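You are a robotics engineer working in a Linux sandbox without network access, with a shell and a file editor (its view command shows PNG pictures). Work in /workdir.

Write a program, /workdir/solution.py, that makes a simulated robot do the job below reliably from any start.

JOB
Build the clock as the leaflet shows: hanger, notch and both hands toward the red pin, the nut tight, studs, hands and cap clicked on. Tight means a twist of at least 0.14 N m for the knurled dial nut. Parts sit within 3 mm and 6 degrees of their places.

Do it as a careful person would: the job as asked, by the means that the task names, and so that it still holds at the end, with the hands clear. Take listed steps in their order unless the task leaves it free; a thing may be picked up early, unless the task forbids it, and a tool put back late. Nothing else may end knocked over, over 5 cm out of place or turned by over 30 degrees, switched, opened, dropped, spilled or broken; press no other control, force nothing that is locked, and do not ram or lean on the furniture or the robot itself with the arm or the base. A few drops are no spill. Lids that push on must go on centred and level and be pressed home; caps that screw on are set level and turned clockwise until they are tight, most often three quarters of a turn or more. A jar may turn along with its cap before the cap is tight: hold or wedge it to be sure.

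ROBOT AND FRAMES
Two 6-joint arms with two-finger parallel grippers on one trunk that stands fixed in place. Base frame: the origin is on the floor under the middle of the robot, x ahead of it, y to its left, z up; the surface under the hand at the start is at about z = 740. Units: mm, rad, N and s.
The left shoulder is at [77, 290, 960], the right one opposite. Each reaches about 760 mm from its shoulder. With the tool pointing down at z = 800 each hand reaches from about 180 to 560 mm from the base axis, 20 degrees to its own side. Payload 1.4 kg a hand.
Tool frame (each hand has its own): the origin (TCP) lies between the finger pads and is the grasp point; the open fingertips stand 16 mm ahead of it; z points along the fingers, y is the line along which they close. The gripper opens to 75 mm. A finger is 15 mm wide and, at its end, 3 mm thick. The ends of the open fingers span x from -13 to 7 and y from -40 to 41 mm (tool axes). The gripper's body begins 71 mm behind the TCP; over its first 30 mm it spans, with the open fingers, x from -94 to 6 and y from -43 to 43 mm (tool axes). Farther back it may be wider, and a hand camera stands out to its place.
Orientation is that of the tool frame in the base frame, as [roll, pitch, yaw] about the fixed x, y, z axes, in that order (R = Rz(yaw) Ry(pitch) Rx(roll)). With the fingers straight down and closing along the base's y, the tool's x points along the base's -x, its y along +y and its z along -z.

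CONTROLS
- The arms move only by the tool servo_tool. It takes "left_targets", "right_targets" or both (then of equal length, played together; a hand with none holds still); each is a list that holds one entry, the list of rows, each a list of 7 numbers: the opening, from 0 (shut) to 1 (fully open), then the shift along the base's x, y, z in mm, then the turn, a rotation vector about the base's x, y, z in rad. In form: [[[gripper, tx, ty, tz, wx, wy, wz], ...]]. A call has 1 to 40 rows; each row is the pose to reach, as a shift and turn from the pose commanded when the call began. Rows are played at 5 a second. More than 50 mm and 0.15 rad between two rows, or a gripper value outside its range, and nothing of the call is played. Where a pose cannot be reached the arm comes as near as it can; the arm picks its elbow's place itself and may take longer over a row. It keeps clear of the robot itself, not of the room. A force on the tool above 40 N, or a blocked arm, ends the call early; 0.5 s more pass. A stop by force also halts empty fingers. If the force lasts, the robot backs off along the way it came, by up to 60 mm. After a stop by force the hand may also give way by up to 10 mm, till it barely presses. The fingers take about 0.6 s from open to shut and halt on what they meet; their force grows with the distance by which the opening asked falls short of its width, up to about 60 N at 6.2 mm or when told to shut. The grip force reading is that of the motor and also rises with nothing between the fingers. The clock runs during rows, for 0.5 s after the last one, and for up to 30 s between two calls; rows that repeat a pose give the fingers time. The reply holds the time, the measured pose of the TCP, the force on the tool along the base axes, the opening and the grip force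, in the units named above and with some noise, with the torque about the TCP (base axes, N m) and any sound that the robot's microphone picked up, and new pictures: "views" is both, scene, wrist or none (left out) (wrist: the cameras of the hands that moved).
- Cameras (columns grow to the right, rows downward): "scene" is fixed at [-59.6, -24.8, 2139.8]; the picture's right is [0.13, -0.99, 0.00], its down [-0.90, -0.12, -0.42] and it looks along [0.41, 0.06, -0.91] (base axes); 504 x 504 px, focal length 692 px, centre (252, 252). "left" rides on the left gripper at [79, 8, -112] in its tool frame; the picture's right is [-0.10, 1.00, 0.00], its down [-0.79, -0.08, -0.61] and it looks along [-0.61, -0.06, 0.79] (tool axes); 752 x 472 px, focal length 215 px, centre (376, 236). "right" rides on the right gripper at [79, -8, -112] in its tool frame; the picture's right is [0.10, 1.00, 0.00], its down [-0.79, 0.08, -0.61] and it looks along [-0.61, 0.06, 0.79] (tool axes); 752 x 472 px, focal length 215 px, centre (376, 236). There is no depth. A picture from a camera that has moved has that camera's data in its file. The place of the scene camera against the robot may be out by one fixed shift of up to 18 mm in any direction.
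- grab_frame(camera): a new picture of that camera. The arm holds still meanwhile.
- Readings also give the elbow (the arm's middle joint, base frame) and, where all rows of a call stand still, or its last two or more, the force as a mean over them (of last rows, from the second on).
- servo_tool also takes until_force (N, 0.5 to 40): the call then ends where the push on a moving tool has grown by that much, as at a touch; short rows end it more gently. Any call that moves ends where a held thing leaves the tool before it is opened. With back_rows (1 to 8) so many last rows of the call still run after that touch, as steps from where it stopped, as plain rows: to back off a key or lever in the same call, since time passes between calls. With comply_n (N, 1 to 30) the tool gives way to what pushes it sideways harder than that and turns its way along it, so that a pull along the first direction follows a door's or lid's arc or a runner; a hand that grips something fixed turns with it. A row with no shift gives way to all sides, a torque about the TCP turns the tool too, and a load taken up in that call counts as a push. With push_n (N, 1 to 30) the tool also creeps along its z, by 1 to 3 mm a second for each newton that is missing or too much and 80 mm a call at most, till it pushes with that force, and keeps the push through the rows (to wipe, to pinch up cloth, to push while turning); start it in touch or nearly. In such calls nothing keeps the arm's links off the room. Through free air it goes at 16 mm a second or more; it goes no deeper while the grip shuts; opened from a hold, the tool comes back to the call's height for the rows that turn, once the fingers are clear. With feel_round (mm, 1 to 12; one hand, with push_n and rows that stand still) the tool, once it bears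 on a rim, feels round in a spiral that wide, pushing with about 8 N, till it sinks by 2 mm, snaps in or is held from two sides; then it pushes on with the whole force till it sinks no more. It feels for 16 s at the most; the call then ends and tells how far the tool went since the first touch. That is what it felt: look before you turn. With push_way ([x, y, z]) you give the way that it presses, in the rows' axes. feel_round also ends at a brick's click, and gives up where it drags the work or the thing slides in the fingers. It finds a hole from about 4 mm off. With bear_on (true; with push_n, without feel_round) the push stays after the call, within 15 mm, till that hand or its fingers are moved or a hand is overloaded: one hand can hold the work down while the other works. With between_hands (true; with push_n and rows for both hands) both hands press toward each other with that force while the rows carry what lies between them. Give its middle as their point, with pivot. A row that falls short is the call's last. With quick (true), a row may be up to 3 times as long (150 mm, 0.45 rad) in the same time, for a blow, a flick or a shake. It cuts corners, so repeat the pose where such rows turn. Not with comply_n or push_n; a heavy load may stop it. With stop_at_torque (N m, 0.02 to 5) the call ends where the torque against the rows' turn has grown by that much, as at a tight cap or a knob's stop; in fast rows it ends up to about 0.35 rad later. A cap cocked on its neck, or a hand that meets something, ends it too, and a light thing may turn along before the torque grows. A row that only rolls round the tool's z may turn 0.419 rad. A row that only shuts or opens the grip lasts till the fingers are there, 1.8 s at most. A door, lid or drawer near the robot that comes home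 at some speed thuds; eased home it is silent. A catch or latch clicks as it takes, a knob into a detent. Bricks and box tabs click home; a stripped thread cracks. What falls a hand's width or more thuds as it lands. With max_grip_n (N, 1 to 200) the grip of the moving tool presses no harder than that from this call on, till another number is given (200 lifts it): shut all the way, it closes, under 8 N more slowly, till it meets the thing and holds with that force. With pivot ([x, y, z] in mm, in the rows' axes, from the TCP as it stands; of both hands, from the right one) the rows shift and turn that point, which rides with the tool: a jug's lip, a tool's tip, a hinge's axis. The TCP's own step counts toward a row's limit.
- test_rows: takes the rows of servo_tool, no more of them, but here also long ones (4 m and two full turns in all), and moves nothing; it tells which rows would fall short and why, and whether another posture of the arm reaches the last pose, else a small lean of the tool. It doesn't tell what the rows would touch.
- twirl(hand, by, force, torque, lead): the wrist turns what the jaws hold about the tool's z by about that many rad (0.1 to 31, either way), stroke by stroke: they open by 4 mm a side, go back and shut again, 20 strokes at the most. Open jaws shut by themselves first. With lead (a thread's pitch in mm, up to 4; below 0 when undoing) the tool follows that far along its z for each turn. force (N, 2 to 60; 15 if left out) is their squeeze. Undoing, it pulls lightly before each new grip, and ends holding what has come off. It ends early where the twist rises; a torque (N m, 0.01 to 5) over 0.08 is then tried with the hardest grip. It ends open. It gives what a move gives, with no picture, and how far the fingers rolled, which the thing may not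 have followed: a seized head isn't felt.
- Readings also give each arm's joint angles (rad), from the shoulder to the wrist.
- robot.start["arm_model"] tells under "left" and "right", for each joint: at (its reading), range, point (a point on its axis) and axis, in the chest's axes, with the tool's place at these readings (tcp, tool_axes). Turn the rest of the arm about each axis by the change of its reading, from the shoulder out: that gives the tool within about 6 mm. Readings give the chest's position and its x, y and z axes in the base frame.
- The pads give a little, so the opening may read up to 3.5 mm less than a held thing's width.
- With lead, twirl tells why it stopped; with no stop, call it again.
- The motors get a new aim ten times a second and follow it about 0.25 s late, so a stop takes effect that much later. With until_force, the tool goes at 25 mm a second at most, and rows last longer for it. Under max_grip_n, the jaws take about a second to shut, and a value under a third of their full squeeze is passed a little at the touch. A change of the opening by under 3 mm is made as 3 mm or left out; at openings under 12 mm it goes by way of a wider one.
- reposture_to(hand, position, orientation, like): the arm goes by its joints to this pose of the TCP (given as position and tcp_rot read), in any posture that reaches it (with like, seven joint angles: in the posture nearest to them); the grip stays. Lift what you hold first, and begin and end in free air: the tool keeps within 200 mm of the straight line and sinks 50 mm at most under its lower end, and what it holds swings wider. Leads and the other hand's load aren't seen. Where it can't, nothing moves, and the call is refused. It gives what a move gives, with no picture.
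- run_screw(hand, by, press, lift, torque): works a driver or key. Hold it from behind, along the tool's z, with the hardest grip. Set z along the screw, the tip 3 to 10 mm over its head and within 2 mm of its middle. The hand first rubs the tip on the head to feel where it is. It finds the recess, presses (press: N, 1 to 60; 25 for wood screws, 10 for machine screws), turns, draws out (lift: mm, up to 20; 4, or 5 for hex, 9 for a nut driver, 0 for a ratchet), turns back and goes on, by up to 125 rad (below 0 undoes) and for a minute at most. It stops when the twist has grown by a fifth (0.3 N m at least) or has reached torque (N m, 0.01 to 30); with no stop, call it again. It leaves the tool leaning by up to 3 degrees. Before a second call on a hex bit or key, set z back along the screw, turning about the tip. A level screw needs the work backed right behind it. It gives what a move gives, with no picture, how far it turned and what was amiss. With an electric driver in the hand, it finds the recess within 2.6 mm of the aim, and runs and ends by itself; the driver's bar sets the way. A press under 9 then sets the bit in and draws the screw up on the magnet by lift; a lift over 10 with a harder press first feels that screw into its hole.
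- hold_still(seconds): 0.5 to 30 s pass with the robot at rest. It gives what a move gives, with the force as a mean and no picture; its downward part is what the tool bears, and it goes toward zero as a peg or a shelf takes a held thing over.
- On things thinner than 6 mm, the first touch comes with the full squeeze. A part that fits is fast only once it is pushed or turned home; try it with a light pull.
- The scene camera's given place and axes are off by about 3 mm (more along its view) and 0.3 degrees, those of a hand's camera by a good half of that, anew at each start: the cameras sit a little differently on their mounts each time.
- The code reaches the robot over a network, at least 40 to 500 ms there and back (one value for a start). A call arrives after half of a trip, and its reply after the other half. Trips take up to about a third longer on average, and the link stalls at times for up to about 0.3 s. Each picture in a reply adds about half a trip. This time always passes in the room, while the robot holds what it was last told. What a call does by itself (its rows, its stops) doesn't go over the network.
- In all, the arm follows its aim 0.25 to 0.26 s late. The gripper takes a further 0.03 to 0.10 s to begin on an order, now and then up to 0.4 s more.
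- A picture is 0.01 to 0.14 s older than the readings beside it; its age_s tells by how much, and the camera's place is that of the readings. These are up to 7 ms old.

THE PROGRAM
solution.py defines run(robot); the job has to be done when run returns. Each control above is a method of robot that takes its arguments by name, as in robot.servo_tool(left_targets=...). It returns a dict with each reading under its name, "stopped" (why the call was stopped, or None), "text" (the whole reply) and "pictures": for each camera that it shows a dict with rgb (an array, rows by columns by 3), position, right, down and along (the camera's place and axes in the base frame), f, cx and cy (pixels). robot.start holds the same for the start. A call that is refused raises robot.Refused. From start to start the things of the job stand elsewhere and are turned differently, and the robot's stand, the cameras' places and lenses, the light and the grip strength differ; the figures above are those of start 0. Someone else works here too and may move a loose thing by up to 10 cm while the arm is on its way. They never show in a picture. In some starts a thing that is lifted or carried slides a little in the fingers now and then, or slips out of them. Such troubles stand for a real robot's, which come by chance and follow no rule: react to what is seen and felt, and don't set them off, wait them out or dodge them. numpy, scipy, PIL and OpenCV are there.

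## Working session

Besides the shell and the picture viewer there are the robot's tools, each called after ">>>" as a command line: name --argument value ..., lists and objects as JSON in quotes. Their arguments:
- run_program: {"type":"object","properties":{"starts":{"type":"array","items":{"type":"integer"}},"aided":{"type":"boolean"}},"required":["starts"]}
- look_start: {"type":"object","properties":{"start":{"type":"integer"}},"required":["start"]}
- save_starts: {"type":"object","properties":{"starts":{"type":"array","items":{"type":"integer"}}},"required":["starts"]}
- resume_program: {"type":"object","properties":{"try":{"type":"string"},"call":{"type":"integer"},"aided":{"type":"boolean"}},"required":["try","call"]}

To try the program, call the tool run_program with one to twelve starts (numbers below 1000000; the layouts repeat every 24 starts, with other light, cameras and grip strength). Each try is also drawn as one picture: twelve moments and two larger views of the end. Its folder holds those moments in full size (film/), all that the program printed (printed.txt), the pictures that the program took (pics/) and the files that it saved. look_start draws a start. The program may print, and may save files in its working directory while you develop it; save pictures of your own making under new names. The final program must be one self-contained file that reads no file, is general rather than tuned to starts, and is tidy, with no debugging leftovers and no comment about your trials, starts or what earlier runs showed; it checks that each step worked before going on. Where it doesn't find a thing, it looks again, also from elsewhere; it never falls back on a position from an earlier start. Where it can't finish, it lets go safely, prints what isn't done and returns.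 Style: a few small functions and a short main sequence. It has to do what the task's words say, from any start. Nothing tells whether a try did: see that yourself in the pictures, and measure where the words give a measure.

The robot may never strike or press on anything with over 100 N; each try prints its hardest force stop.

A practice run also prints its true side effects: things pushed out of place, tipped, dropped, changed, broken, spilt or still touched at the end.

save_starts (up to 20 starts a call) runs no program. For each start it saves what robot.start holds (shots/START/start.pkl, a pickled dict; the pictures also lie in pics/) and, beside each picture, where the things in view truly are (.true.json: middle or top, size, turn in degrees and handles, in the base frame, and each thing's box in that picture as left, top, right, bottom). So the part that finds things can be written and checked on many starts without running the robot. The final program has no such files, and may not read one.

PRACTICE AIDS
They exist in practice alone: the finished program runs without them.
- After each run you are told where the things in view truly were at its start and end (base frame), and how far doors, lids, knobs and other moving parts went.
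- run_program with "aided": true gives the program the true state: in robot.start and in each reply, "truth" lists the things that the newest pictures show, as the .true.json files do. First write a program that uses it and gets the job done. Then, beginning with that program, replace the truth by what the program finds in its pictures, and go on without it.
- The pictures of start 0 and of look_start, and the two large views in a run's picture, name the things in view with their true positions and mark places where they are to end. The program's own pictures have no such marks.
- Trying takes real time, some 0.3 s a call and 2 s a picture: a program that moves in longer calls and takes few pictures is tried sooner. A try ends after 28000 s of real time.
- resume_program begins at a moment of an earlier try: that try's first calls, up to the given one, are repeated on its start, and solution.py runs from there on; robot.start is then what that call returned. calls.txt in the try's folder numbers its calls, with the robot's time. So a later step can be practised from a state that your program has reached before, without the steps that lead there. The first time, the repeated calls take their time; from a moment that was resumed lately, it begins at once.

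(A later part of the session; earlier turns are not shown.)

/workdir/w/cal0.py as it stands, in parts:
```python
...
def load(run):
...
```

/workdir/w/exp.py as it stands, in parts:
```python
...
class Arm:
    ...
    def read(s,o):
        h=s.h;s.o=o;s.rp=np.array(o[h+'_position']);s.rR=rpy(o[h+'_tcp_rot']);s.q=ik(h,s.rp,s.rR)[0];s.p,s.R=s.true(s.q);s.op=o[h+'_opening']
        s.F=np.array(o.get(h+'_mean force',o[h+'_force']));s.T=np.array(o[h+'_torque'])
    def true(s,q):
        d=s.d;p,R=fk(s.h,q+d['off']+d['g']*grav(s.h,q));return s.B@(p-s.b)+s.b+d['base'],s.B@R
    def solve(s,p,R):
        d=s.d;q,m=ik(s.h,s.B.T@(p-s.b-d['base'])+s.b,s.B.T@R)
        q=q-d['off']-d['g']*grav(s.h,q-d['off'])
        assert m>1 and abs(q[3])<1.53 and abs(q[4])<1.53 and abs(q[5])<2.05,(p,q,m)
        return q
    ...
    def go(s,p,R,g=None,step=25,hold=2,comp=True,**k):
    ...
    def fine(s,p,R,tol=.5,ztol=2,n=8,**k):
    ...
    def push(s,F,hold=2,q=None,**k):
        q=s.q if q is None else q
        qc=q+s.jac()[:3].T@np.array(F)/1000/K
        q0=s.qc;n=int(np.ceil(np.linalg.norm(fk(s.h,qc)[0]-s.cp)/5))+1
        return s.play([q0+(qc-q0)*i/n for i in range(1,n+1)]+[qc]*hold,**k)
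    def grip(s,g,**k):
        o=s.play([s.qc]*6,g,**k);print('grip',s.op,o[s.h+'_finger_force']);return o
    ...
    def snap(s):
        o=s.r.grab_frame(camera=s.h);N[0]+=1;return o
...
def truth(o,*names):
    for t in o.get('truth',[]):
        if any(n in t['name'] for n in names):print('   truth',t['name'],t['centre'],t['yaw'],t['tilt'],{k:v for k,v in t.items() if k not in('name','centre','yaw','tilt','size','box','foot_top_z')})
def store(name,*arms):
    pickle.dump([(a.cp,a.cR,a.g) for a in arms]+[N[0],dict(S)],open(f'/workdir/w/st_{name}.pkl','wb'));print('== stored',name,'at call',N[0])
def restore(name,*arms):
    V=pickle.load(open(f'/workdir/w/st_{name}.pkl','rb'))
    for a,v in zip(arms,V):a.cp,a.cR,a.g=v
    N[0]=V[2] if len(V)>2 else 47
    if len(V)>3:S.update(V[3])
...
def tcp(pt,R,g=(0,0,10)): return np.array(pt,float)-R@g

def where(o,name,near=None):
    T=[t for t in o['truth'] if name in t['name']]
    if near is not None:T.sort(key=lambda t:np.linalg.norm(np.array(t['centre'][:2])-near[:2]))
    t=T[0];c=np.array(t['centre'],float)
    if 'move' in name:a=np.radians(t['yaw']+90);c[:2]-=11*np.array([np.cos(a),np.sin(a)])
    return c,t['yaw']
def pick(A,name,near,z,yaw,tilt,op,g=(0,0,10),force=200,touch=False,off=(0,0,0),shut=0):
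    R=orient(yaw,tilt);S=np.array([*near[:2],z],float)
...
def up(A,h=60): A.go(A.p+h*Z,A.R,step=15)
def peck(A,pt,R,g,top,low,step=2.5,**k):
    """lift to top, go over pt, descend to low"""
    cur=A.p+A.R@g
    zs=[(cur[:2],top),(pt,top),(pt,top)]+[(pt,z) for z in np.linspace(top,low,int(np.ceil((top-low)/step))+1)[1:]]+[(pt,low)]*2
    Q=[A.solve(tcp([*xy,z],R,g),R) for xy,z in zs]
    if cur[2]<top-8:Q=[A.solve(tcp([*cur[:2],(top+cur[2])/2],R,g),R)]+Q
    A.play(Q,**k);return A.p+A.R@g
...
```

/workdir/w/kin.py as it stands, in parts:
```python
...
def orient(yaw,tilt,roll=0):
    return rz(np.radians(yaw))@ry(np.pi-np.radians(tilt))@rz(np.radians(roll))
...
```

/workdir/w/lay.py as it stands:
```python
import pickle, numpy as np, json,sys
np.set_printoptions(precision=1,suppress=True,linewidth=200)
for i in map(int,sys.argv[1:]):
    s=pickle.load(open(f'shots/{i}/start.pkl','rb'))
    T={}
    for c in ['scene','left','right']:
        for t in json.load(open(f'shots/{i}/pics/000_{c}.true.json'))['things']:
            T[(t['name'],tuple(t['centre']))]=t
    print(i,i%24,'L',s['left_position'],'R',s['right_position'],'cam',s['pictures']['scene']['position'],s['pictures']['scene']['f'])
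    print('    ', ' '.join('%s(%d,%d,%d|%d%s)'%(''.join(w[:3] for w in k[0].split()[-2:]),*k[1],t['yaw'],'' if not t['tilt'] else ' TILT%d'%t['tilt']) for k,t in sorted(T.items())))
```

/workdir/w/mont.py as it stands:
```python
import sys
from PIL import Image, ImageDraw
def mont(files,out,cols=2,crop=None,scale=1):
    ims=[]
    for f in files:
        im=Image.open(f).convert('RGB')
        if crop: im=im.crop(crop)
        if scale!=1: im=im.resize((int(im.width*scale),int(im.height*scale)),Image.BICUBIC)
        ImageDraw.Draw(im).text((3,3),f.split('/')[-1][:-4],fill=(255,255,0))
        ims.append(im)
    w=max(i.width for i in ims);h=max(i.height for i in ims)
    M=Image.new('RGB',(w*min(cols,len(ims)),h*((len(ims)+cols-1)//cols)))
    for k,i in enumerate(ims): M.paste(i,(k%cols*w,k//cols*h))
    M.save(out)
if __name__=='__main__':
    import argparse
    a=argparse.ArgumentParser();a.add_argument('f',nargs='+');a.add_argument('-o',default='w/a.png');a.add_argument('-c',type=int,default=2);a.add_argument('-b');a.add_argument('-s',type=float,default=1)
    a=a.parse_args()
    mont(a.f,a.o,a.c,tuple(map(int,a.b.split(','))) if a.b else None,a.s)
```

```bash
cd /workdir; cat runs/027_start0/printed.txt | tail -50; tail -40 runs/027_start0/text.txt; python3 w/lay.py 0
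```

```text
grip 31.6 0.1
== stored l at call 433
fine 3 [-0.2  2.4 -0.9]
grip 12.4 60.1
g [ 1.5 -1.1 13.4]
   truth hour stud [484.0, -323.0, 747.0] 104.0 0 {}
   truth hour stud [671.0, -122.0, 747.0] 149.0 0 {}
   truth hour stud [386.0, -160.0, 747.0] 162.0 0 {}
   truth hour stud [413.0, -62.0, 805.0] 131.0 2 {}
opening 12.4
[453.  55. 812.]
[ 1.1  2.5 12.5]
== stored m at call 450
peck [ 0.7 -1.2] -> [ 3.7 -1.4  4.9] F [-1.8  1.8  3.3] rot [-0.3 -0.5 -0.1]
peck [-2.3 -2.4] -> [ 1.3 -3.5  5.1] F [ 0.9 -0.7  2.6] rot [-0.4 -0.5 -0.1]
peck [1.6 2.1] -> [1.6 3.6 1.5] F [-0.3 -0.5  2.9] rot [ 0.1 -0.2  0.2]
peck [0.5 1.1] -> [0.8 2.5 1.3] F [-2.   1.3  2. ] rot [ 0.  -0.1  0.1]
peck [0.2 2.2] -> [0.9 2.9 1.4] F [-0.1  0.2  2.9] rot [-0.2 -0.2  0.1]
peck [ 1.6 -2.5] -> [ 3.7 -1.9  5. ] F [-1.4  1.6  3.4] rot [-0.3 -0.5 -0.1]
peck [ 1.8 -2.3] -> [ 4.5 -2.6  5.1] F [0.  0.2 3.6] rot [-0.4 -0.6 -0.1]
peck [ 1.1 -1.6] -> [ 3.9 -2.5  5.4] F [ 1.2 -0.9  2.7] rot [-0.3 -0.5 -0.1]
peck [1.8 0.2] -> [ 3.1 -0.5  5.3] F [ 1.5 -1.3  5.5] rot [-0.2 -0.3 -0. ]
peck [-1.  -0.4] -> [0.9 0.2 5.3] F [0.  0.1 7.3] rot [-0.1 -0.1 -0.1]
peck [-2.4 -1.9] -> [-2.  0.  5.] F [ 1.7 -0.5  6.8] rot [ 0.3  0.2 -0.1]
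peck [0.9 0.7] -> [4.1 0.2 5. ] F [-0.1 -0.1  3.5] rot [-0.3 -0.7  0.1]
peck [ 0.6 -0.6] -> [ 3.7 -0.1  5.3] F [0.1 0.  4.5] rot [-0.2 -0.5 -0. ]
peck [2.5 2.4] -> [1.5 3.3 2.4] F [ 0.  -0.3  1.7] rot [ 0.2 -0.   0.1]
peck [0.9 0.8] -> [0.5 2.3 1.5] F [-0.8  0.8  2.6] rot [ 0.1  0.  -0. ]
peck [ 0.9 -0.6] -> [1.3 1.  4.5] F [-0.5  0.6  4.2] rot [ 0.1  0.  -0. ]
peck [-1.8  1.1] -> [0.2 2.3 1.4] F [0.  0.1 2.3] rot [-0.2 -0.4 -0. ]
peck [ 0.1 -0.9] -> [ 3.4 -1.2  5.2] F [-0.9  0.7  2.9] rot [-0.3 -0.6 -0.2]
peck [-0.1  1.9] -> [0.6 3.2 1.6] F [ 0.9 -0.5  2.7] rot [-0.  -0.1  0.1]
peck [ 2.2 -0.7] -> [ 4.9 -0.2  5.4] F [ 0.1 -0.4  1.8] rot [-0.3 -0.6  0.1]
peck [ 0.4 -0.9] -> [0.6 1.9 1.6] F [-0.   0.2  2.6] rot [ 0.2  0.1 -0. ]
peck [ 0.5 -0.8] -> [1.  1.2 4.2] F [ 1.3 -0.3  4.4] rot [ 0.2 -0.   0. ]
peck [-0.5  2. ] -> [0.5 2.7 1.4] F [-2.   1.5  1.9] rot [-0.1 -0.3  0. ]
peck [-1.4  0.6] -> [0.4 1.3 3.9] F [-0.1  0.2  4. ] rot [-0.1 -0.2 -0. ]
peck [-2.1  1.7] -> [-0.3  2.5  1.6] F [-1.1  1.   1.8] rot [-0.1 -0.3 -0. ]
peck [ 1.4 -1.3] -> [ 3.8 -1.1  5.2] F [ 0.4 -0.1  4.1] rot [-0.3 -0.6 -0. ]
peck [ 1.9 -2.2] -> [ 3.8 -1.6  5.1] F [-0.5  0.7  4.2] rot [-0.3 -0.6 -0. ]
peck [-0.8 -1.7] -> [ 2.  -2.2  5.1] F [-0.7  0.4  2.8] rot [-0.4 -0.6 -0.1]
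peck [-0.2  1.5] -> [2.3 0.3 5.1] F [ 1.6 -1.   3.9] rot [-0.3 -0.6  0.1]
peck [-1.3 -2.2] -> [ 1.4 -2.7  5.2] F [ 0.5 -0.1  5. ] rot [-0.4 -0.6 -0.1]
   truth hour stud [484.0, -323.0, 747.0] 104.0 0 {}
   truth hour stud [671.0, -122.0, 747.0] 149.0 0 {}
   truth hour stud [386.0, -160.0, 747.0] 162.0 0 {}
   truth hour stud [455.0, 46.0, 802.0] 143.0 1 {}
left_torque: [0.08, 0.04, 0.01]
left_opening: 12.3
left_finger_force: 60.5
left_joint angles: [0.576, 0.602, 0.0, 1.721, 0.318, 1.569, 0.073]
left_elbow: [202.0, 208.0, 1178.0]
right_position: [351.7, -350.5, 921.4]
right_tcp_rot: [-3.103, 0.391, -3.119]
right_force: [0.0, 0.2, -0.5]
right_mean force: [0.05, 0.16, -0.21]
right_torque: [-0.01, -0.02, 0.01]
right_opening: 0.0
right_finger_force: 45.4
right_joint angles: [-0.164, -0.077, 0.0, 2.14, 0.688, 1.538, -0.173]
right_elbow: [60.1, -299.9, 1223.0]
left joints allow a turn about the tool's z of: [2.094, -1.92]
chest position: [-0.1, -0.0, 960.0]
chest axes: [[1.0, 0.0, 0.0001], [0.0, 1.0, 0.0], [-0.0001, 0.0, 1.0]]
--- 480 left cmd [445.8  40.1 814.3]
time: 936.1
left_position: [448.5, 39.8, 822.8]
left_tcp_rot: [-3.098, 0.503, 2.648]
left_force: [1.4, -0.6, 3.6]
left_mean force: [0.5, -0.13, 4.97]
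left_torque: [0.06, 0.09, -0.03]
left_opening: 12.3
left_finger_force: 59.8
left_joint angles: [0.583, 0.604, 0.0, 1.717, 0.318, 1.569, 0.079]
left_elbow: [202.1, 207.0, 1177.0]
right_position: [351.7, -350.5, 921.4]
right_tcp_rot: [-3.103, 0.391, -3.119]
right_force: [-0.4, 0.3, -1.1]
right_mean force: [0.01, 0.09, -0.26]
right_torque: [0.0, 0.0, -0.01]
right_opening: 0.0
right_finger_force: 45.3
right_joint angles: [-0.164, -0.077, 0.0, 2.14, 0.688, 1.538, -0.173]
right_elbow: [60.1, -299.9, 1223.0]
left joints allow a turn about the tool's z of: [2.094, -1.92]
chest position: [-0.1, -0.0, 960.0]
chest axes: [[1.0, 0.0, 0.0001], [0.0, 1.0, 0.0], [-0.0001, 0.0, 1.0]]
0 0 L [303.8, 137.3, 979.5] R [274.9, -442.7, 977.0] cam [ -59.6  -24.8 2139.8] 692.4
     brawas(513,-109,741|163) cencap(397,73,745|-75) clomov(321,99,769|75) houstu(386,-160,747|162) houstu(412,-64,747|130) houstu(484,-323,747|104) houstu(671,-122,747|149) dianut(369,-5,744|168) minhan(454,424,744|110) poudia(575,285,795|-125) rubwas(388,-110,741|148) houhan(497,338,744|-66)
```

View /workdir/start0/pics/000_left.png

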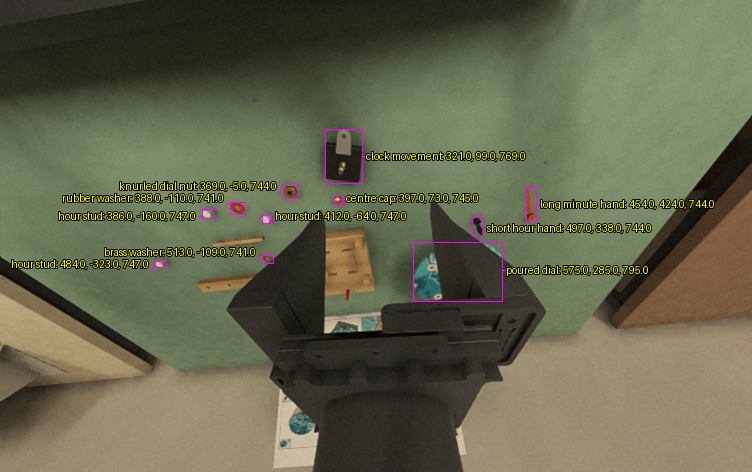

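```bash
cd /workdir; cat > solution.py <<'E'
import sys
sys.path.insert(0,'/workdir/w')
from exp import *
def run(robot):
    L=Arm(robot,'left');Rr=Arm(robot,'right');restore('m',L,Rr)
    g=S['g'];R=orient(-30,25);J=np.array([454,50,799.5])
    for i in range(8):
        e=peck(L,J[:2]+[0,2],R,g,J[2]+10,J[2]-3)-J;print(e,L.F)
        if e[2]<3:break
    q=L.q
    for f in (4,6,8,10,12,15,18,22,26):
        o=L.push([0,0,-f],q=q);print(f,L.p+L.R@g-J,L.F,np.degrees(Rot.from_matrix(L.R@R.T).as_rotvec()),o.get('sound'))
        if 'click' in o['text']:print(o['text']);break
    truth(L.snap(),'stud','dial','move')
    L.push([0,0,3]);print(L.p+L.R@g-J,L.F)
    L.push([0,0,0]);L.grip(24);up(L,60);truth(L.snap(),'stud','dial','move')
    store('n',L,Rr)
    g,a=pick(L,'hour hand',[497,338],744,10,25,34,g=(4,0,14),force=200)
E
python3 - <<'E'
import json
for t in json.load(open('/workdir/shots/0/pics/000_left.true.json'))['things']: print(t)
E
```

```text
{'name': 'clock movement', 'centre': [321.0, 99.0, 769.0], 'size': [56.0, 78.0, 58.0], 'yaw': 75.0, 'tilt': 0, 'foot_top_z': [740.0, 798.0], 'box': [325, 129, 362, 183]}
{'name': 'poured dial', 'centre': [575.0, 285.0, 795.0], 'size': [180.0, 179.0, 6.0], 'yaw': -125.0, 'tilt': 0, 'foot_top_z': [792.0, 798.0], 'box': [413, 242, 502, 301]}
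{'name': 'rubber washer', 'centre': [388.0, -110.0, 741.0], 'size': [24.0, 24.0, 3.0], 'yaw': 148.0, 'tilt': 0, 'foot_top_z': [740.0, 743.0], 'box': [230, 202, 245, 214]}
{'name': 'brass washer', 'centre': [513.0, -109.0, 741.0], 'size': [22.0, 22.0, 2.0], 'yaw': 163.0, 'tilt': 0, 'foot_top_z': [740.0, 742.0], 'box': [262, 255, 273, 263]}
{'name': 'knurled dial nut', 'centre': [369.0, -5.0, 744.0], 'size': [21.0, 21.0, 9.0], 'yaw': 168.0, 'tilt': 0, 'foot_top_z': [740.0, 749.0], 'box': [283, 185, 297, 198]}
{'name': 'hour stud', 'centre': [484.0, -323.0, 747.0], 'size': [14.0, 14.0, 14.0], 'yaw': 104.0, 'tilt': 0, 'foot_top_z': [740.0, 754.0], 'box': [155, 260, 166, 267]}
{'name': 'hour stud', 'centre': [671.0, -122.0, 747.0], 'size': [14.0, 14.0, 14.0], 'yaw': 149.0, 'tilt': 0, 'foot_top_z': [740.0, 754.0]}
{'name': 'hour stud', 'centre': [386.0, -160.0, 747.0], 'size': [14.0, 14.0, 14.0], 'yaw': 162.0, 'tilt': 0, 'foot_top_z': [740.0, 754.0], 'box': [202, 209, 214, 218]}
{'name': 'hour stud', 'centre': [412.0, -64.0, 747.0], 'size': [14.0, 14.0, 14.0], 'yaw': 130.0, 'tilt': 0, 'foot_top_z': [740.0, 754.0], 'box': [262, 215, 271, 223]}
{'name': 'short hour hand', 'centre': [497.0, 338.0, 744.0], 'size': [14.0, 53.0, 8.0], 'yaw': -66.0, 'tilt': 0, 'foot_top_z': [740.0, 748.0], 'box': [472, 217, 483, 236]}
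{'name': 'long minute hand', 'centre': [454.0, 424.0, 744.0], 'size': [14.0, 79.0, 8.0], 'yaw': 110.0, 'tilt': 0, 'foot_top_z': [740.0, 748.0], 'box': [526, 186, 536, 221]}
{'name': 'centre cap', 'centre': [397.0, 73.0, 745.0], 'size': [13.0, 13.0, 11.0], 'yaw': -75.0, 'tilt': 0, 'foot_top_z': [740.0, 751.0], 'box': [334, 196, 342, 205]}
```

```bash
cd /workdir; python3 - <<'E'
s=open('w/exp.py').read()
s=s.replace("    return c,t['yaw']\n","    if 'hand' in name:a=np.radians(t['yaw']+90);c[:2]-=(19.5 if 'hour' in name else 32.5)*np.array([np.cos(a),np.sin(a)])\n    return c,t['yaw']\n")
open('w/exp.py','w').write(s)
s=open('solution.py').read()
s=s.replace("    g,a=pick(L,'hour hand',[497,338],744,10,25,34,g=(4,0,14),force=200)\n","""    L.go([450,200,870],orient(10,25))
    g,a=pick(L,'hour hand',[479,330],744,24,25,34,g=(4,0,14),force=200)
    R=orient(0,25);J=np.array([520,50,815.])
    L.go(tcp([479,300,860],R,g),R)
    for y in (0,-20,-40):
        R=orient(y,25)
        try: L.solve(tcp(J+30*Z,R,g),R);print(y,'ok')
        except AssertionError as e: print(y,e)
    S['g']=g;store('o',L,Rr)
""")
open('solution.py','w').write(s)
E
```

```text
(no output)
```

>>> resume_program --try "027_start0" --call 450 --aided true

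```text
start 0: the program ran to its end; ended at 906 s after 30 calls; force stops 0; side effects: clock hour is still touched; picture: runs/028_start0/film.png
truly, at the start (base frame, mm): clock movement middle [321.0, 99.0, 769.0], turned 75.0 degrees; poured dial middle [575.0, 285.0, 795.0], turned -125.0 degrees; rubber washer middle [388.0, -110.0, 741.0], turned 148.0 degrees; brass washer middle [513.0, -109.0, 741.0], turned 163.0 degrees; knurled dial nut middle [369.0, -5.0, 744.0], turned 168.0 degrees; hour stud middle [484.0, -323.0, 747.0], turned 104.0 degrees; hour stud middle [671.0, -122.0, 747.0], turned 149.0 degrees; hour stud middle [386.0, -160.0, 747.0], turned 162.0 degrees; hour stud middle [412.0, -64.0, 747.0], turned 130.0 degrees; short hour hand middle [497.0, 338.0, 744.0], turned -66.0 degrees; long minute hand middle [454.0, 424.0, 744.0], turned 110.0 degrees; centre cap middle [397.0, 73.0, 745.0], turned -75.0 degrees
truly, at the end (base frame, mm): clock movement middle [531.0, 50.0, 799.0], turned -91.0 degrees; poured dial middle [519.0, 51.0, 792.0], turned -90.0 degrees; knurled dial nut middle [520.0, 50.0, 801.0], turned 107.0 degrees; hour stud middle [484.0, -323.0, 747.0], turned 104.0 degrees; hour stud middle [671.0, -122.0, 747.0], turned 149.0 degrees; hour stud middle [386.0, -160.0, 747.0], turned 162.0 degrees; hour stud middle [453.0, 52.0, 798.0], turned 142.0 degrees; short hour hand middle [498.0, 303.0, 860.0], turned -94.0 degrees; long minute hand middle [454.0, 424.0, 744.0], turned 110.0 degrees; centre cap middle [397.0, 73.0, 745.0], turned -75.0 degrees; leaflet middle [837.0, 55.0, 873.0], turned -91.0 degrees
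[3.3 1.8 5.1] [-1.3  1.3  3.4]
[3.6 1.8 5.2] [ 1.6 -1.   3.7]
[0.7 3.  1.2] [ 0.1 -0.2  2.7]
4 [0.7 4.4 0.9] [ 0.1 -1.   2.5] [-0.2 -0.3 -0.1] None
6 [-0.1  4.   0.2] [-2.   1.1  5.1] [-0.3 -0.3 -0.1] None
8 [-0.1  4.4 -0.3] [ 1.9 -1.8  7.7] [-0.3 -0.2 -0.2] None
10 [-0.5  4.6 -1. ] [-2.1  0.6  8.6] [-0.2 -0.  -0.1] None
12 [-0.9  4.7 -1.5] [ 0.1 -1.  10.8] [-0.2  0.1 -0.2] None
15 [-2.2  5.1 -2.5] [ 1.8 -2.3 13.5] [ 0.   0.2 -0.3] None
18 [-3.1  5.4 -3.6] [-1.3 -0.3 15.9] [ 0.3  0.6 -0.3] None
22 [-4.1  5.8 -4.8] [-1.2 -0.7 19.2] [ 0.3  0.6 -0.4] None
26 [-6.5  6.7 -7.5] [-0.3 -1.  22.3] [ 0.9  1.3 -0.6] None
   truth poured dial [519.0, 51.0, 795.0] -91.0 3 {}
   truth knurled dial nut [519.0, 50.0, 804.0] 106.0 3 {}
   truth hour stud [484.0, -323.0, 747.0] 104.0 0 {}
   truth hour stud [671.0, -122.0, 747.0] 149.0 0 {}
   truth hour stud [386.0, -160.0, 747.0] 162.0 0 {}
   truth hour stud [453.0, 52.0, 797.0] 143.0 1 {}
[0.4 2.7 2.8] [-0.6  0.2 -1.1]
grip 24.3 0.1
   truth clock movement [531.0, 50.0, 799.0] -91.0 0 {}
   truth poured dial [519.0, 51.0, 792.0] -90.0 0 {}
   truth knurled dial nut [520.0, 50.0, 801.0] 107.0 0 {}
   truth hour stud [484.0, -323.0, 747.0] 104.0 0 {}
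   truth hour stud [671.0, -122.0, 747.0] 149.0 0 {}
   truth hour stud [386.0, -160.0, 747.0] 162.0 0 {}
   truth hour stud [453.0, 52.0, 798.0] 142.0 0 {}
== stored n at call 468
fine 1 [-0.4 -0.2 -0.1]
grip 12.8 60.0
g [ 3.5 -0.1 14. ]
   truth short hour hand [497.0, 340.0, 802.0] -70.0 0 {}
opening 12.8
0 ok
-20 ok
-40 ok
== stored o at call 480
```

```bash
cd /workdir; grep -v -E '^(left_|right_|time|chest|left joints)' runs/028_start0/text.txt | head -60; ls runs/028_start0 runs/028_start0/pics | head -40; tail -32 runs/028_start0/calls.txt | cut -c1-200
```

```text
--- 451 left cmd [447.2  44.4 814.3]
--- 452 left cmd [447.2  44.4 814.3]
--- 453 left cmd [447.2  44.4 814.3]
--- 454 left cmd [434.8  54.3 802.7]
--- 455 left cmd [428.1  58.8 795.1]
--- 456 left cmd [421.1  63.5 787.9]
--- 457 left cmd [414.2  68.1 781. ]
--- 458 left cmd [407.4  72.7 774.5]
--- 459 left cmd [396.8  79.8 765.1]
--- 460 left cmd [386.2  86.8 756.6]
--- 461 left cmd [372.6  95.9 746.1]
--- 462 left cmd [357.9 105.6 736.8]
--- 464 left cmd [450.1  42.7 821.3]
--- 465 left cmd [447.7  45.4 820.2]
--- 466 left cmd [447.7  45.4 820.2]
--- 467 left cmd [449.   47.1 884. ]
--- 469 left cmd [450.4 198.7 875.7]
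--- 470 left cmd [479.1 333.1 861.2]
--- 471 left cmd [475.1 331.3 803. ]
--- 473 left cmd [474.4 331.4 757.6]
--- 474 left cmd [474.8 329.2 757.6]
--- 476 left cmd [474.8 329.2 757.6]
--- 478 left cmd [478.7 331.8 825.7]
--- 480 left cmd [477.8 300.7 882.7]
runs/028_start0:
calls.txt
film
film.png
pics
printed.txt
solution.py
text.txt

runs/028_start0/pics:
518_left.json
518_left.png
532_left.json
532_left.png
537_left.json
537_left.png
541_left.json
541_left.png
545_left.json
545_left.png
547_left.json
547_left.png
549_left.json
549_left.png
449 841.5 s servo_tool
450 841.9 s grab_frame
451 845.2 s servo_tool
452 848.2 s servo_tool
453 851.3 s servo_tool
454 853.6 s servo_tool
455 855.6 s servo_tool
456 857.7 s servo_tool
457 859.8 s servo_tool
458 861.8 s servo_tool
459 864.1 s servo_tool
460 866.4 s servo_tool
461 868.6 s servo_tool
462 870.9 s servo_tool
463 871.2 s grab_frame
464 878.7 s servo_tool
465 880.3 s servo_tool
466 882.4 s servo_tool
467 884.7 s servo_tool
468 885.0 s grab_frame
469 888.5 s servo_tool
470 890.9 s servo_tool
471 892.8 s servo_tool
472 893.1 s grab_frame
473 895.8 s servo_tool
474 897.0 s servo_tool
475 897.4 s grab_frame
476 899.9 s servo_tool
477 900.2 s grab_frame
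478 902.6 s servo_tool
479 903.0 s grab_frame
480 905.6 s servo_tool
```

View /workdir/runs/028_start0/film.png

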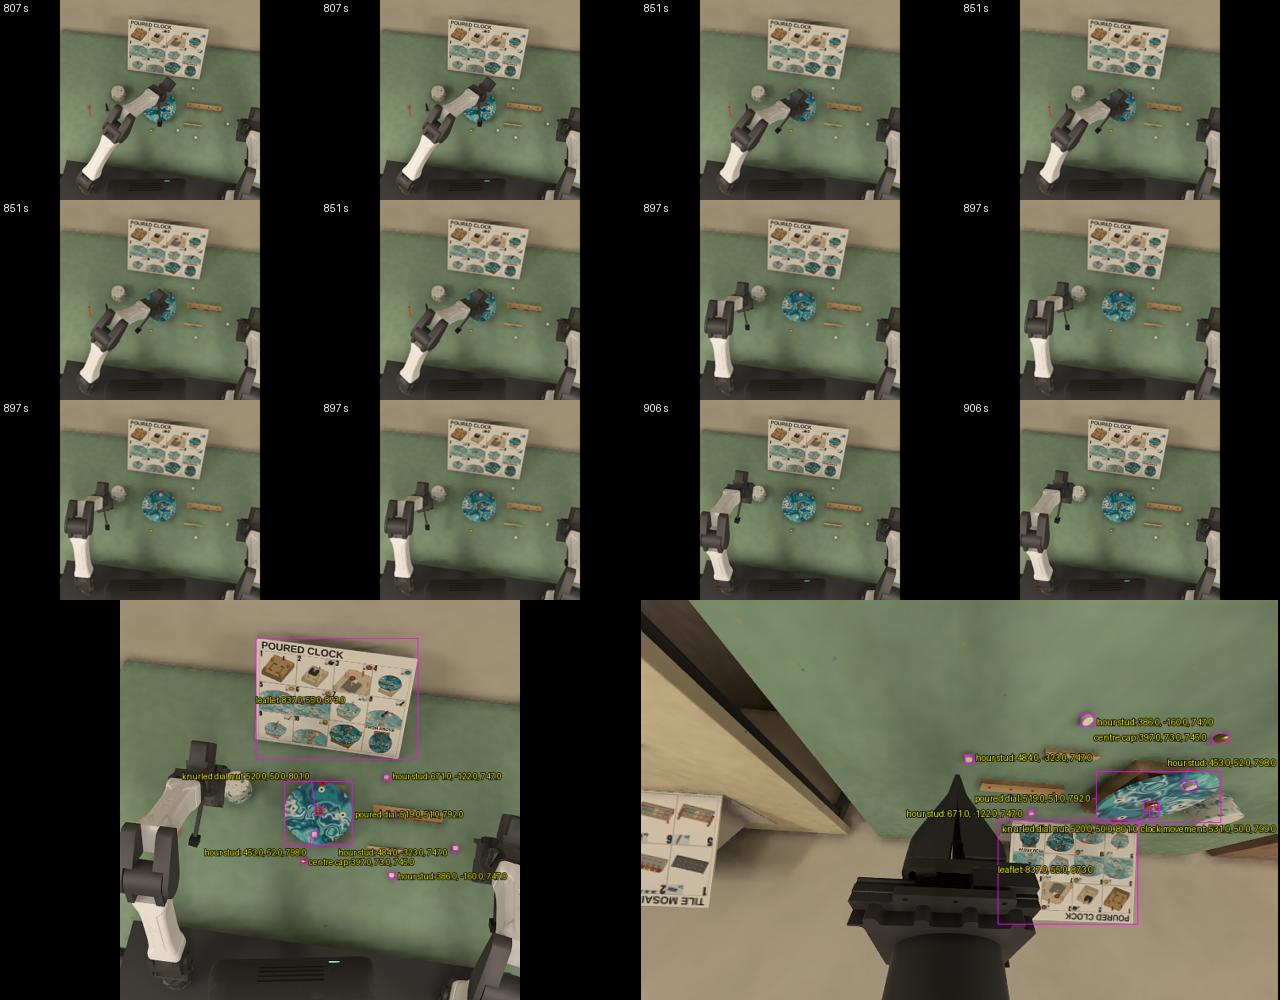

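```bash
cd /workdir; cat > solution.py <<'E'
import sys
sys.path.insert(0,'/workdir/w')
from exp import *
def run(robot):
    L=Arm(robot,'left');Rr=Arm(robot,'right');restore('n',L,Rr)
    g=np.array([4,2,16.5]);R=orient(-30,25);J=np.array([453,52,805.])
    L.grip(0);L.go(tcp(J+12*Z,R,g),R);L.go(tcp(J-2*Z,R,g),R,step=3);print(L.p+L.R@g-J,L.F)
    q=L.q
    for f in (4,6,8,10,12,15,18,22,26):
        o=L.push([0,0,-f],q=q);print(f,L.p+L.R@g-J,L.F,np.degrees(Rot.from_matrix(L.R@R.T).as_rotvec()),o.get('sound'))
        if 'click' in o['text']:print(o['text'],list(o));break
    truth(L.snap(),'stud','dial','move')
    L.push([0,0,0]);up(L,60);truth(L.snap(),'stud','dial','move')
    store('n2',L,Rr)
E
```

```text
(no output)
```

>>> resume_program --try "028_start0" --call 468 --aided true

```text
start 0: the program ran to its end; ended at 917 s after 16 calls; force stops 0; side effects: none; picture: runs/029_start0/film.png
truly, at the start (base frame, mm): clock movement middle [321.0, 99.0, 769.0], turned 75.0 degrees; poured dial middle [575.0, 285.0, 795.0], turned -125.0 degrees; rubber washer middle [388.0, -110.0, 741.0], turned 148.0 degrees; brass washer middle [513.0, -109.0, 741.0], turned 163.0 degrees; knurled dial nut middle [369.0, -5.0, 744.0], turned 168.0 degrees; hour stud middle [484.0, -323.0, 747.0], turned 104.0 degrees; hour stud middle [671.0, -122.0, 747.0], turned 149.0 degrees; hour stud middle [386.0, -160.0, 747.0], turned 162.0 degrees; hour stud middle [412.0, -64.0, 747.0], turned 130.0 degrees; short hour hand middle [497.0, 338.0, 744.0], turned -66.0 degrees; long minute hand middle [454.0, 424.0, 744.0], turned 110.0 degrees; centre cap middle [397.0, 73.0, 745.0], turned -75.0 degrees
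truly, at the end (base frame, mm): clock movement middle [491.0, 58.0, 808.0], turned -90.0 degrees; poured dial middle [482.0, 59.0, 798.0], turned -90.0 degrees; knurled dial nut middle [480.0, 58.0, 807.0], turned 107.0 degrees; hour stud middle [484.0, -323.0, 747.0], turned 104.0 degrees; hour stud middle [671.0, -122.0, 747.0], turned 149.0 degrees; hour stud middle [386.0, -160.0, 747.0], turned 162.0 degrees; hour stud middle [416.0, 59.0, 788.0], turned 166.0 degrees; short hour hand middle [497.0, 338.0, 744.0], turned -66.0 degrees; long minute hand middle [454.0, 424.0, 744.0], turned 110.0 degrees; centre cap middle [397.0, 73.0, 745.0], turned -75.0 degrees; leaflet middle [837.0, 55.0, 873.0], turned -91.0 degrees
grip 0.0 42.6
[1.2 1.4 0.7] [-0.3  0.2  4.2]
4 [0.8 3.3 0.4] [ 0.2 -0.8  3.2] [ 0.  -0.3 -0.4] None
6 [ 0.2  3.7 -0.5] [ 2.4 -1.9  5.2] [ 0.1 -0.2 -0.5] None
8 [-0.7  3.9 -2. ] [ 1.1 -1.5  8. ] [ 0.2  0.1 -0.5] None
10 [-1.3  3.9 -3. ] [-0.8  0.2  8.9] [ 0.3  0.3 -0.6] None
12 [-2.3  4.7 -3.8] [-1.9  0.3 10.3] [ 0.5  0.4 -0.6] None
15 [-13.9  10.2 -15.3] [ 0.3 -1.2 11.8] [ 1.7  3.  -0.8] None
18 [-48.9  33.8 -45.6] [-3.   1.   4.6] [ 6.8 10.5 -0.7] None
22 [-43.5  32.5 -46.9] [-1.2  0.3  4.2] [ 6.7  9.2 -0.6] None
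26 [-43.2  32.2 -48. ] [-2.1  0.8  9.2] [ 6.7  9.2 -0.7] None
   truth clock movement [484.0, 58.0, 817.0] -89.0 38 {}
   truth poured dial [480.0, 59.0, 804.0] -89.0 38 {}
   truth knurled dial nut [474.0, 58.0, 812.0] 105.0 38 {}
   truth hour stud [484.0, -323.0, 747.0] 104.0 0 {}
   truth hour stud [671.0, -122.0, 747.0] 149.0 0 {}
   truth hour stud [386.0, -160.0, 747.0] 162.0 0 {}
   truth hour stud [424.0, 58.0, 768.0] 164.0 38 {}
   truth clock movement [491.0, 58.0, 808.0] -90.0 14 {}
   truth poured dial [482.0, 59.0, 798.0] -90.0 14 {}
   truth knurled dial nut [480.0, 58.0, 807.0] 107.0 14 {}
   truth hour stud [484.0, -323.0, 747.0] 104.0 0 {}
   truth hour stud [671.0, -122.0, 747.0] 149.0 0 {}
   truth hour stud [386.0, -160.0, 747.0] 162.0 0 {}
   truth hour stud [416.0, 59.0, 788.0] 166.0 14 {}
== stored n2 at call 484
```

View /workdir/w/leaf.png

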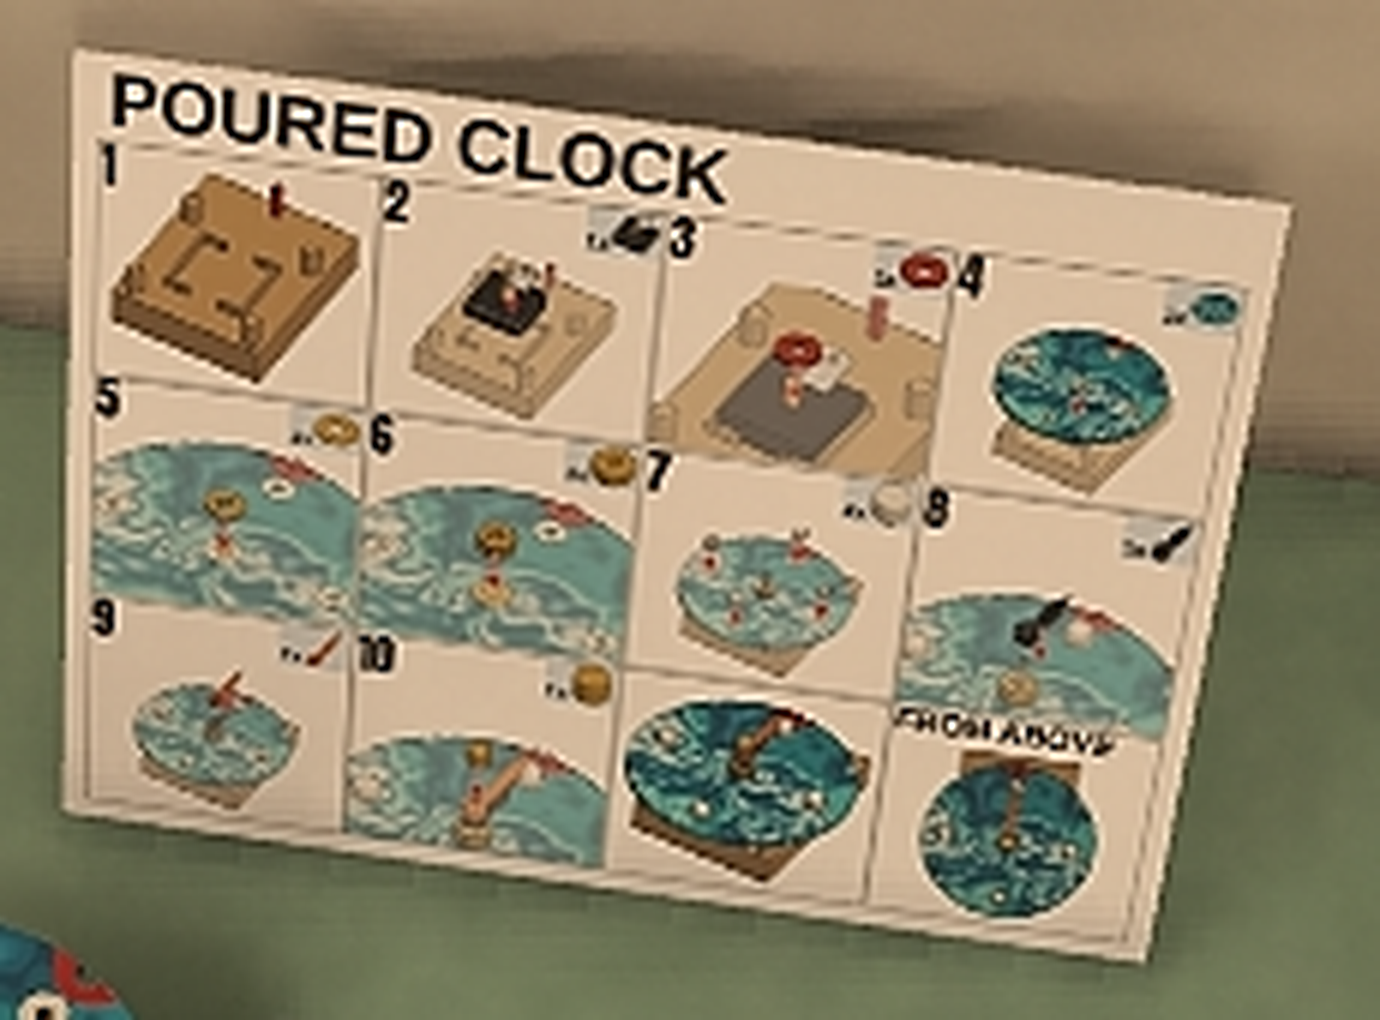

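```bash
cd /workdir; ls runs/027_start0/pics runs/029_start0/pics; python3 w/mont.py runs/027_start0/pics/*_left.png runs/028_start0/pics/518_left.png runs/028_start0/pics/532_left.png -c 3 -b 310,150,450,250 -s 3
```

```text
runs/027_start0/pics:
495_left.json
495_left.png
502_left.json
502_left.png
508_left.json
508_left.png
510_left.json
510_left.png
512_left.json
512_left.png
516_left.json
516_left.png
549_left.json
549_left.png

runs/029_start0/pics:
538_left.json
538_left.png
552_left.json
552_left.png
555_left.json
555_left.png
```

View /workdir/w/a.png

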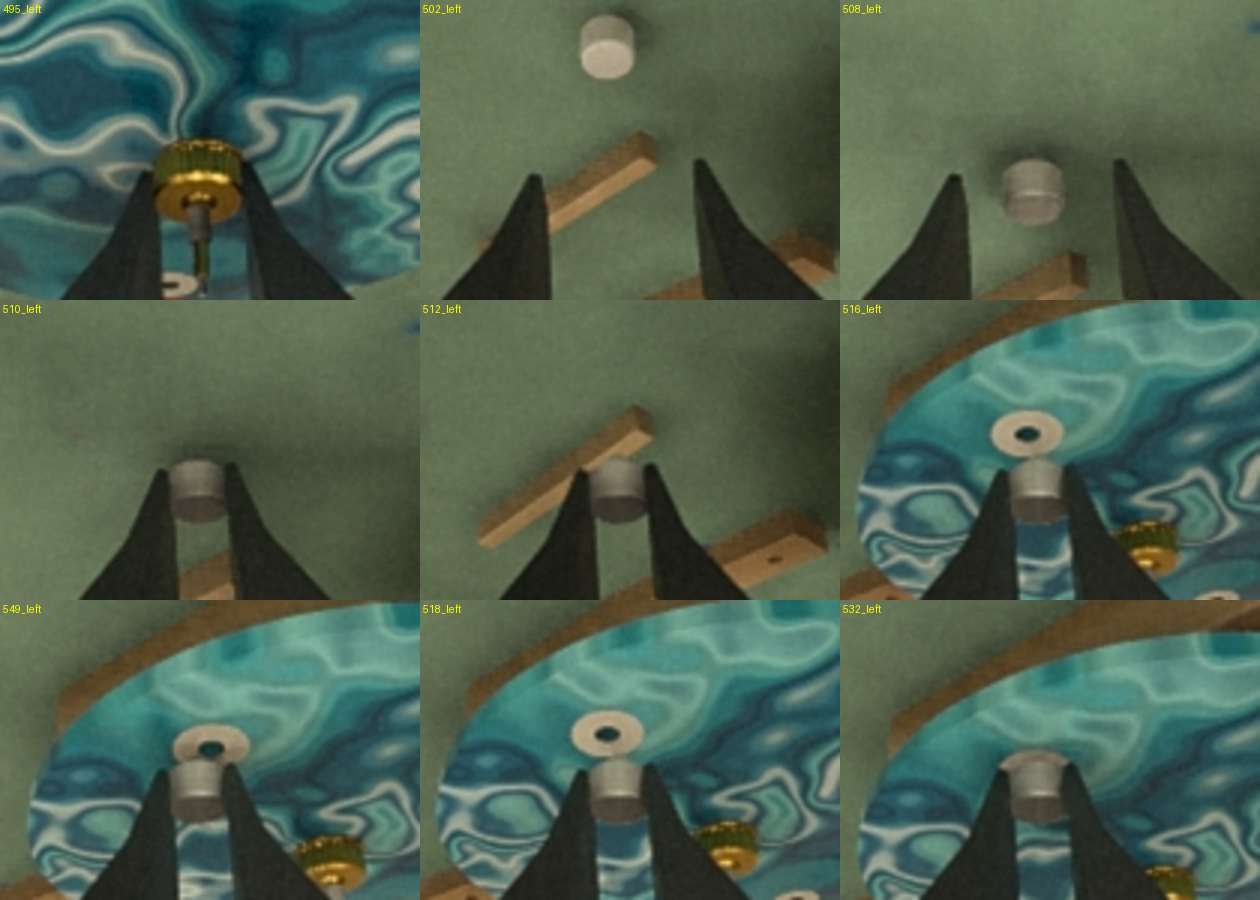

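```bash
cd /workdir; cat > solution.py <<'E'
import sys
sys.path.insert(0,'/workdir/w')
from exp import *
def run(robot):
    L=Arm(robot,'left');Rr=Arm(robot,'right');restore('n',L,Rr)
    g=np.array([4,2,15]);R=orient(-30,25);J=np.array([453,52,801.])
    L.grip(28);L.go(tcp(J+15*Z,R,g),R);L.fine(tcp(J,R,g),R,step=3,n=3,ztol=.8,tol=1);L.grip(0);print(L.p+L.R@g-J,L.F)
    truth(L.snap(),'stud','dial','move')
    for z in (2,4,6,9):
        L.go(tcp(J+z*Z,R,g),R,step=3);print(z,L.p+L.R@g-J,L.F);truth(L.snap(),'stud','dial','move')
    L.go(tcp(J-3*Z,R,g),R,step=2,hold=3);print(L.p+L.R@g-J,L.F);truth(L.snap(),'stud','dial','move')
    q=L.q
    for f in (4,6,8,9,10,11,12):
        o=L.push([0,0,-f],q=q);print(f,L.p+L.R@g-J,L.F,np.degrees(Rot.from_matrix(L.R@R.T).as_rotvec()),o.get('sound'))
        if 'click' in o['text']:print(o['text'],list(o));break
    truth(L.snap(),'stud','dial','move')
    L.push([0,0,0])
    for z in (2,4,6,9):
        L.go(tcp(J+z*Z,R,g),R,step=3);print(z,L.p+L.R@g-J,L.F);truth(L.snap(),'stud','dial','move')
E
```

```text
(no output)
```

>>> resume_program --try "028_start0" --call 468 --aided true

```text
start 0: the program ran to its end; ended at 939 s after 35 calls; force stops 0; side effects: clock stud is still touched; picture: runs/030_start0/film.png
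truly, at the start (base frame, mm): clock movement middle [321.0, 99.0, 769.0], turned 75.0 degrees; poured dial middle [575.0, 285.0, 795.0], turned -125.0 degrees; rubber washer middle [388.0, -110.0, 741.0], turned 148.0 degrees; brass washer middle [513.0, -109.0, 741.0], turned 163.0 degrees; knurled dial nut middle [369.0, -5.0, 744.0], turned 168.0 degrees; hour stud middle [484.0, -323.0, 747.0], turned 104.0 degrees; hour stud middle [671.0, -122.0, 747.0], turned 149.0 degrees; hour stud middle [386.0, -160.0, 747.0], turned 162.0 degrees; hour stud middle [412.0, -64.0, 747.0], turned 130.0 degrees; short hour hand middle [497.0, 338.0, 744.0], turned -66.0 degrees; long minute hand middle [454.0, 424.0, 744.0], turned 110.0 degrees; centre cap middle [397.0, 73.0, 745.0], turned -75.0 degrees
truly, at the end (base frame, mm): clock movement middle [531.0, 50.0, 799.0], turned -91.0 degrees; poured dial middle [519.0, 51.0, 792.0], turned -91.0 degrees; brass washer middle [520.0, 51.0, 796.0], turned 162.0 degrees; knurled dial nut middle [520.0, 50.0, 801.0], turned 107.0 degrees; hour stud middle [484.0, -323.0, 747.0], turned 104.0 degrees; hour stud middle [671.0, -122.0, 747.0], turned 149.0 degrees; hour stud middle [386.0, -160.0, 747.0], turned 162.0 degrees; hour stud middle [453.0, 52.0, 807.0], turned 142.0 degrees; short hour hand middle [497.0, 338.0, 744.0], turned -66.0 degrees; long minute hand middle [454.0, 424.0, 744.0], turned 110.0 degrees; centre cap middle [397.0, 73.0, 745.0], turned -75.0 degrees; leaflet middle [837.0, 55.0, 873.0], turned -91.0 degrees
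0] 162.0 0 {}
   truth hour stud [454.0, 51.0, 798.0] 142.0 1 {}
4 [ 0.3  1.7 -2.1] [-1.8  0.5  3.4] [-0.2 -0.3 -0.1] None
6 [-0.6  1.1 -2.6] [ 2.2 -1.2  6.5] [-0.3 -0.3 -0.2] None
8 [-1.1  1.6 -3.1] [-0.4 -0.1  6.6] [-0.2 -0.2 -0.2] None
9 [-1.4  1.7 -3.5] [-2.1  0.9  8. ] [-0.2 -0.2 -0.2] None
10 [-1.6  2.3 -4.2] [-1.1  0.1  8.3] [-0.1 -0.1 -0.1] None
11 [-2.   2.4 -4.5] [ 1.2 -1.5  9.7] [ 0.   0.2 -0.2] None
12 [-2.5  2.5 -4.8] [ 0.7 -0.8 10.1] [ 0.   0.2 -0.2] None
   truth clock movement [530.0, 50.0, 803.0] -91.0 3 {}
   truth poured dial [519.0, 51.0, 795.0] -91.0 3 {}
   truth knurled dial nut [519.0, 50.0, 804.0] 107.0 3 {}
   truth hour stud [484.0, -323.0, 747.0] 104.0 0 {}
   truth hour stud [671.0, -122.0, 747.0] 149.0 0 {}
   truth hour stud [386.0, -160.0, 747.0] 162.0 0 {}
   truth hour stud [453.0, 52.0, 797.0] 142.0 1 {}
2 [-0.2  0.   1.7] [-1.7  1.7 -0.5]
   truth clock movement [531.0, 50.0, 799.0] -91.0 0 {}
   truth poured dial [519.0, 51.0, 792.0] -91.0 0 {}
   truth knurled dial nut [520.0, 50.0, 801.0] 107.0 0 {}
   truth hour stud [484.0, -323.0, 747.0] 104.0 0 {}
   truth hour stud [671.0, -122.0, 747.0] 149.0 0 {}
   truth hour stud [386.0, -160.0, 747.0] 162.0 0 {}
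   truth hour stud [454.0, 51.0, 801.0] 142.0 0 {}
4 [0.9 0.9 5.3] [ 1.9 -1.2 -1.8]
   truth clock movement [531.0, 50.0, 799.0] -91.0 0 {}
   truth poured dial [519.0, 51.0, 792.0] -91.0 0 {}
   truth knurled dial nut [520.0, 50.0, 801.0] 107.0 0 {}
   truth hour stud [484.0, -323.0, 747.0] 104.0 0 {}
   truth hour stud [671.0, -122.0, 747.0] 149.0 0 {}
   truth hour stud [386.0, -160.0, 747.0] 162.0 0 {}
   truth hour stud [454.0, 51.0, 804.0] 142.0 0 {}
6 [-1.2  1.2  5.1] [ 0.4  0.  -0.5]
   truth clock movement [531.0, 50.0, 799.0] -91.0 0 {}
   truth poured dial [519.0, 51.0, 792.0] -91.0 0 {}
   truth knurled dial nut [520.0, 50.0, 801.0] 107.0 0 {}
   truth hour stud [484.0, -323.0, 747.0] 104.0 0 {}
   truth hour stud [671.0, -122.0, 747.0] 149.0 0 {}
   truth hour stud [386.0, -160.0, 747.0] 162.0 0 {}
   truth hour stud [453.0, 52.0, 804.0] 142.0 0 {}
9 [-1.1  1.3  8.7] [-0.2 -0.1 -1.5]
   truth clock movement [531.0, 50.0, 799.0] -91.0 0 {}
   truth poured dial [519.0, 51.0, 792.0] -91.0 0 {}
   truth knurled dial nut [520.0, 50.0, 801.0] 107.0 0 {}
   truth hour stud [484.0, -323.0, 747.0] 104.0 0 {}
   truth hour stud [671.0, -122.0, 747.0] 149.0 0 {}
   truth hour stud [386.0, -160.0, 747.0] 162.0 0 {}
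   truth hour stud [453.0, 52.0, 807.0] 142.0 0 {}
```

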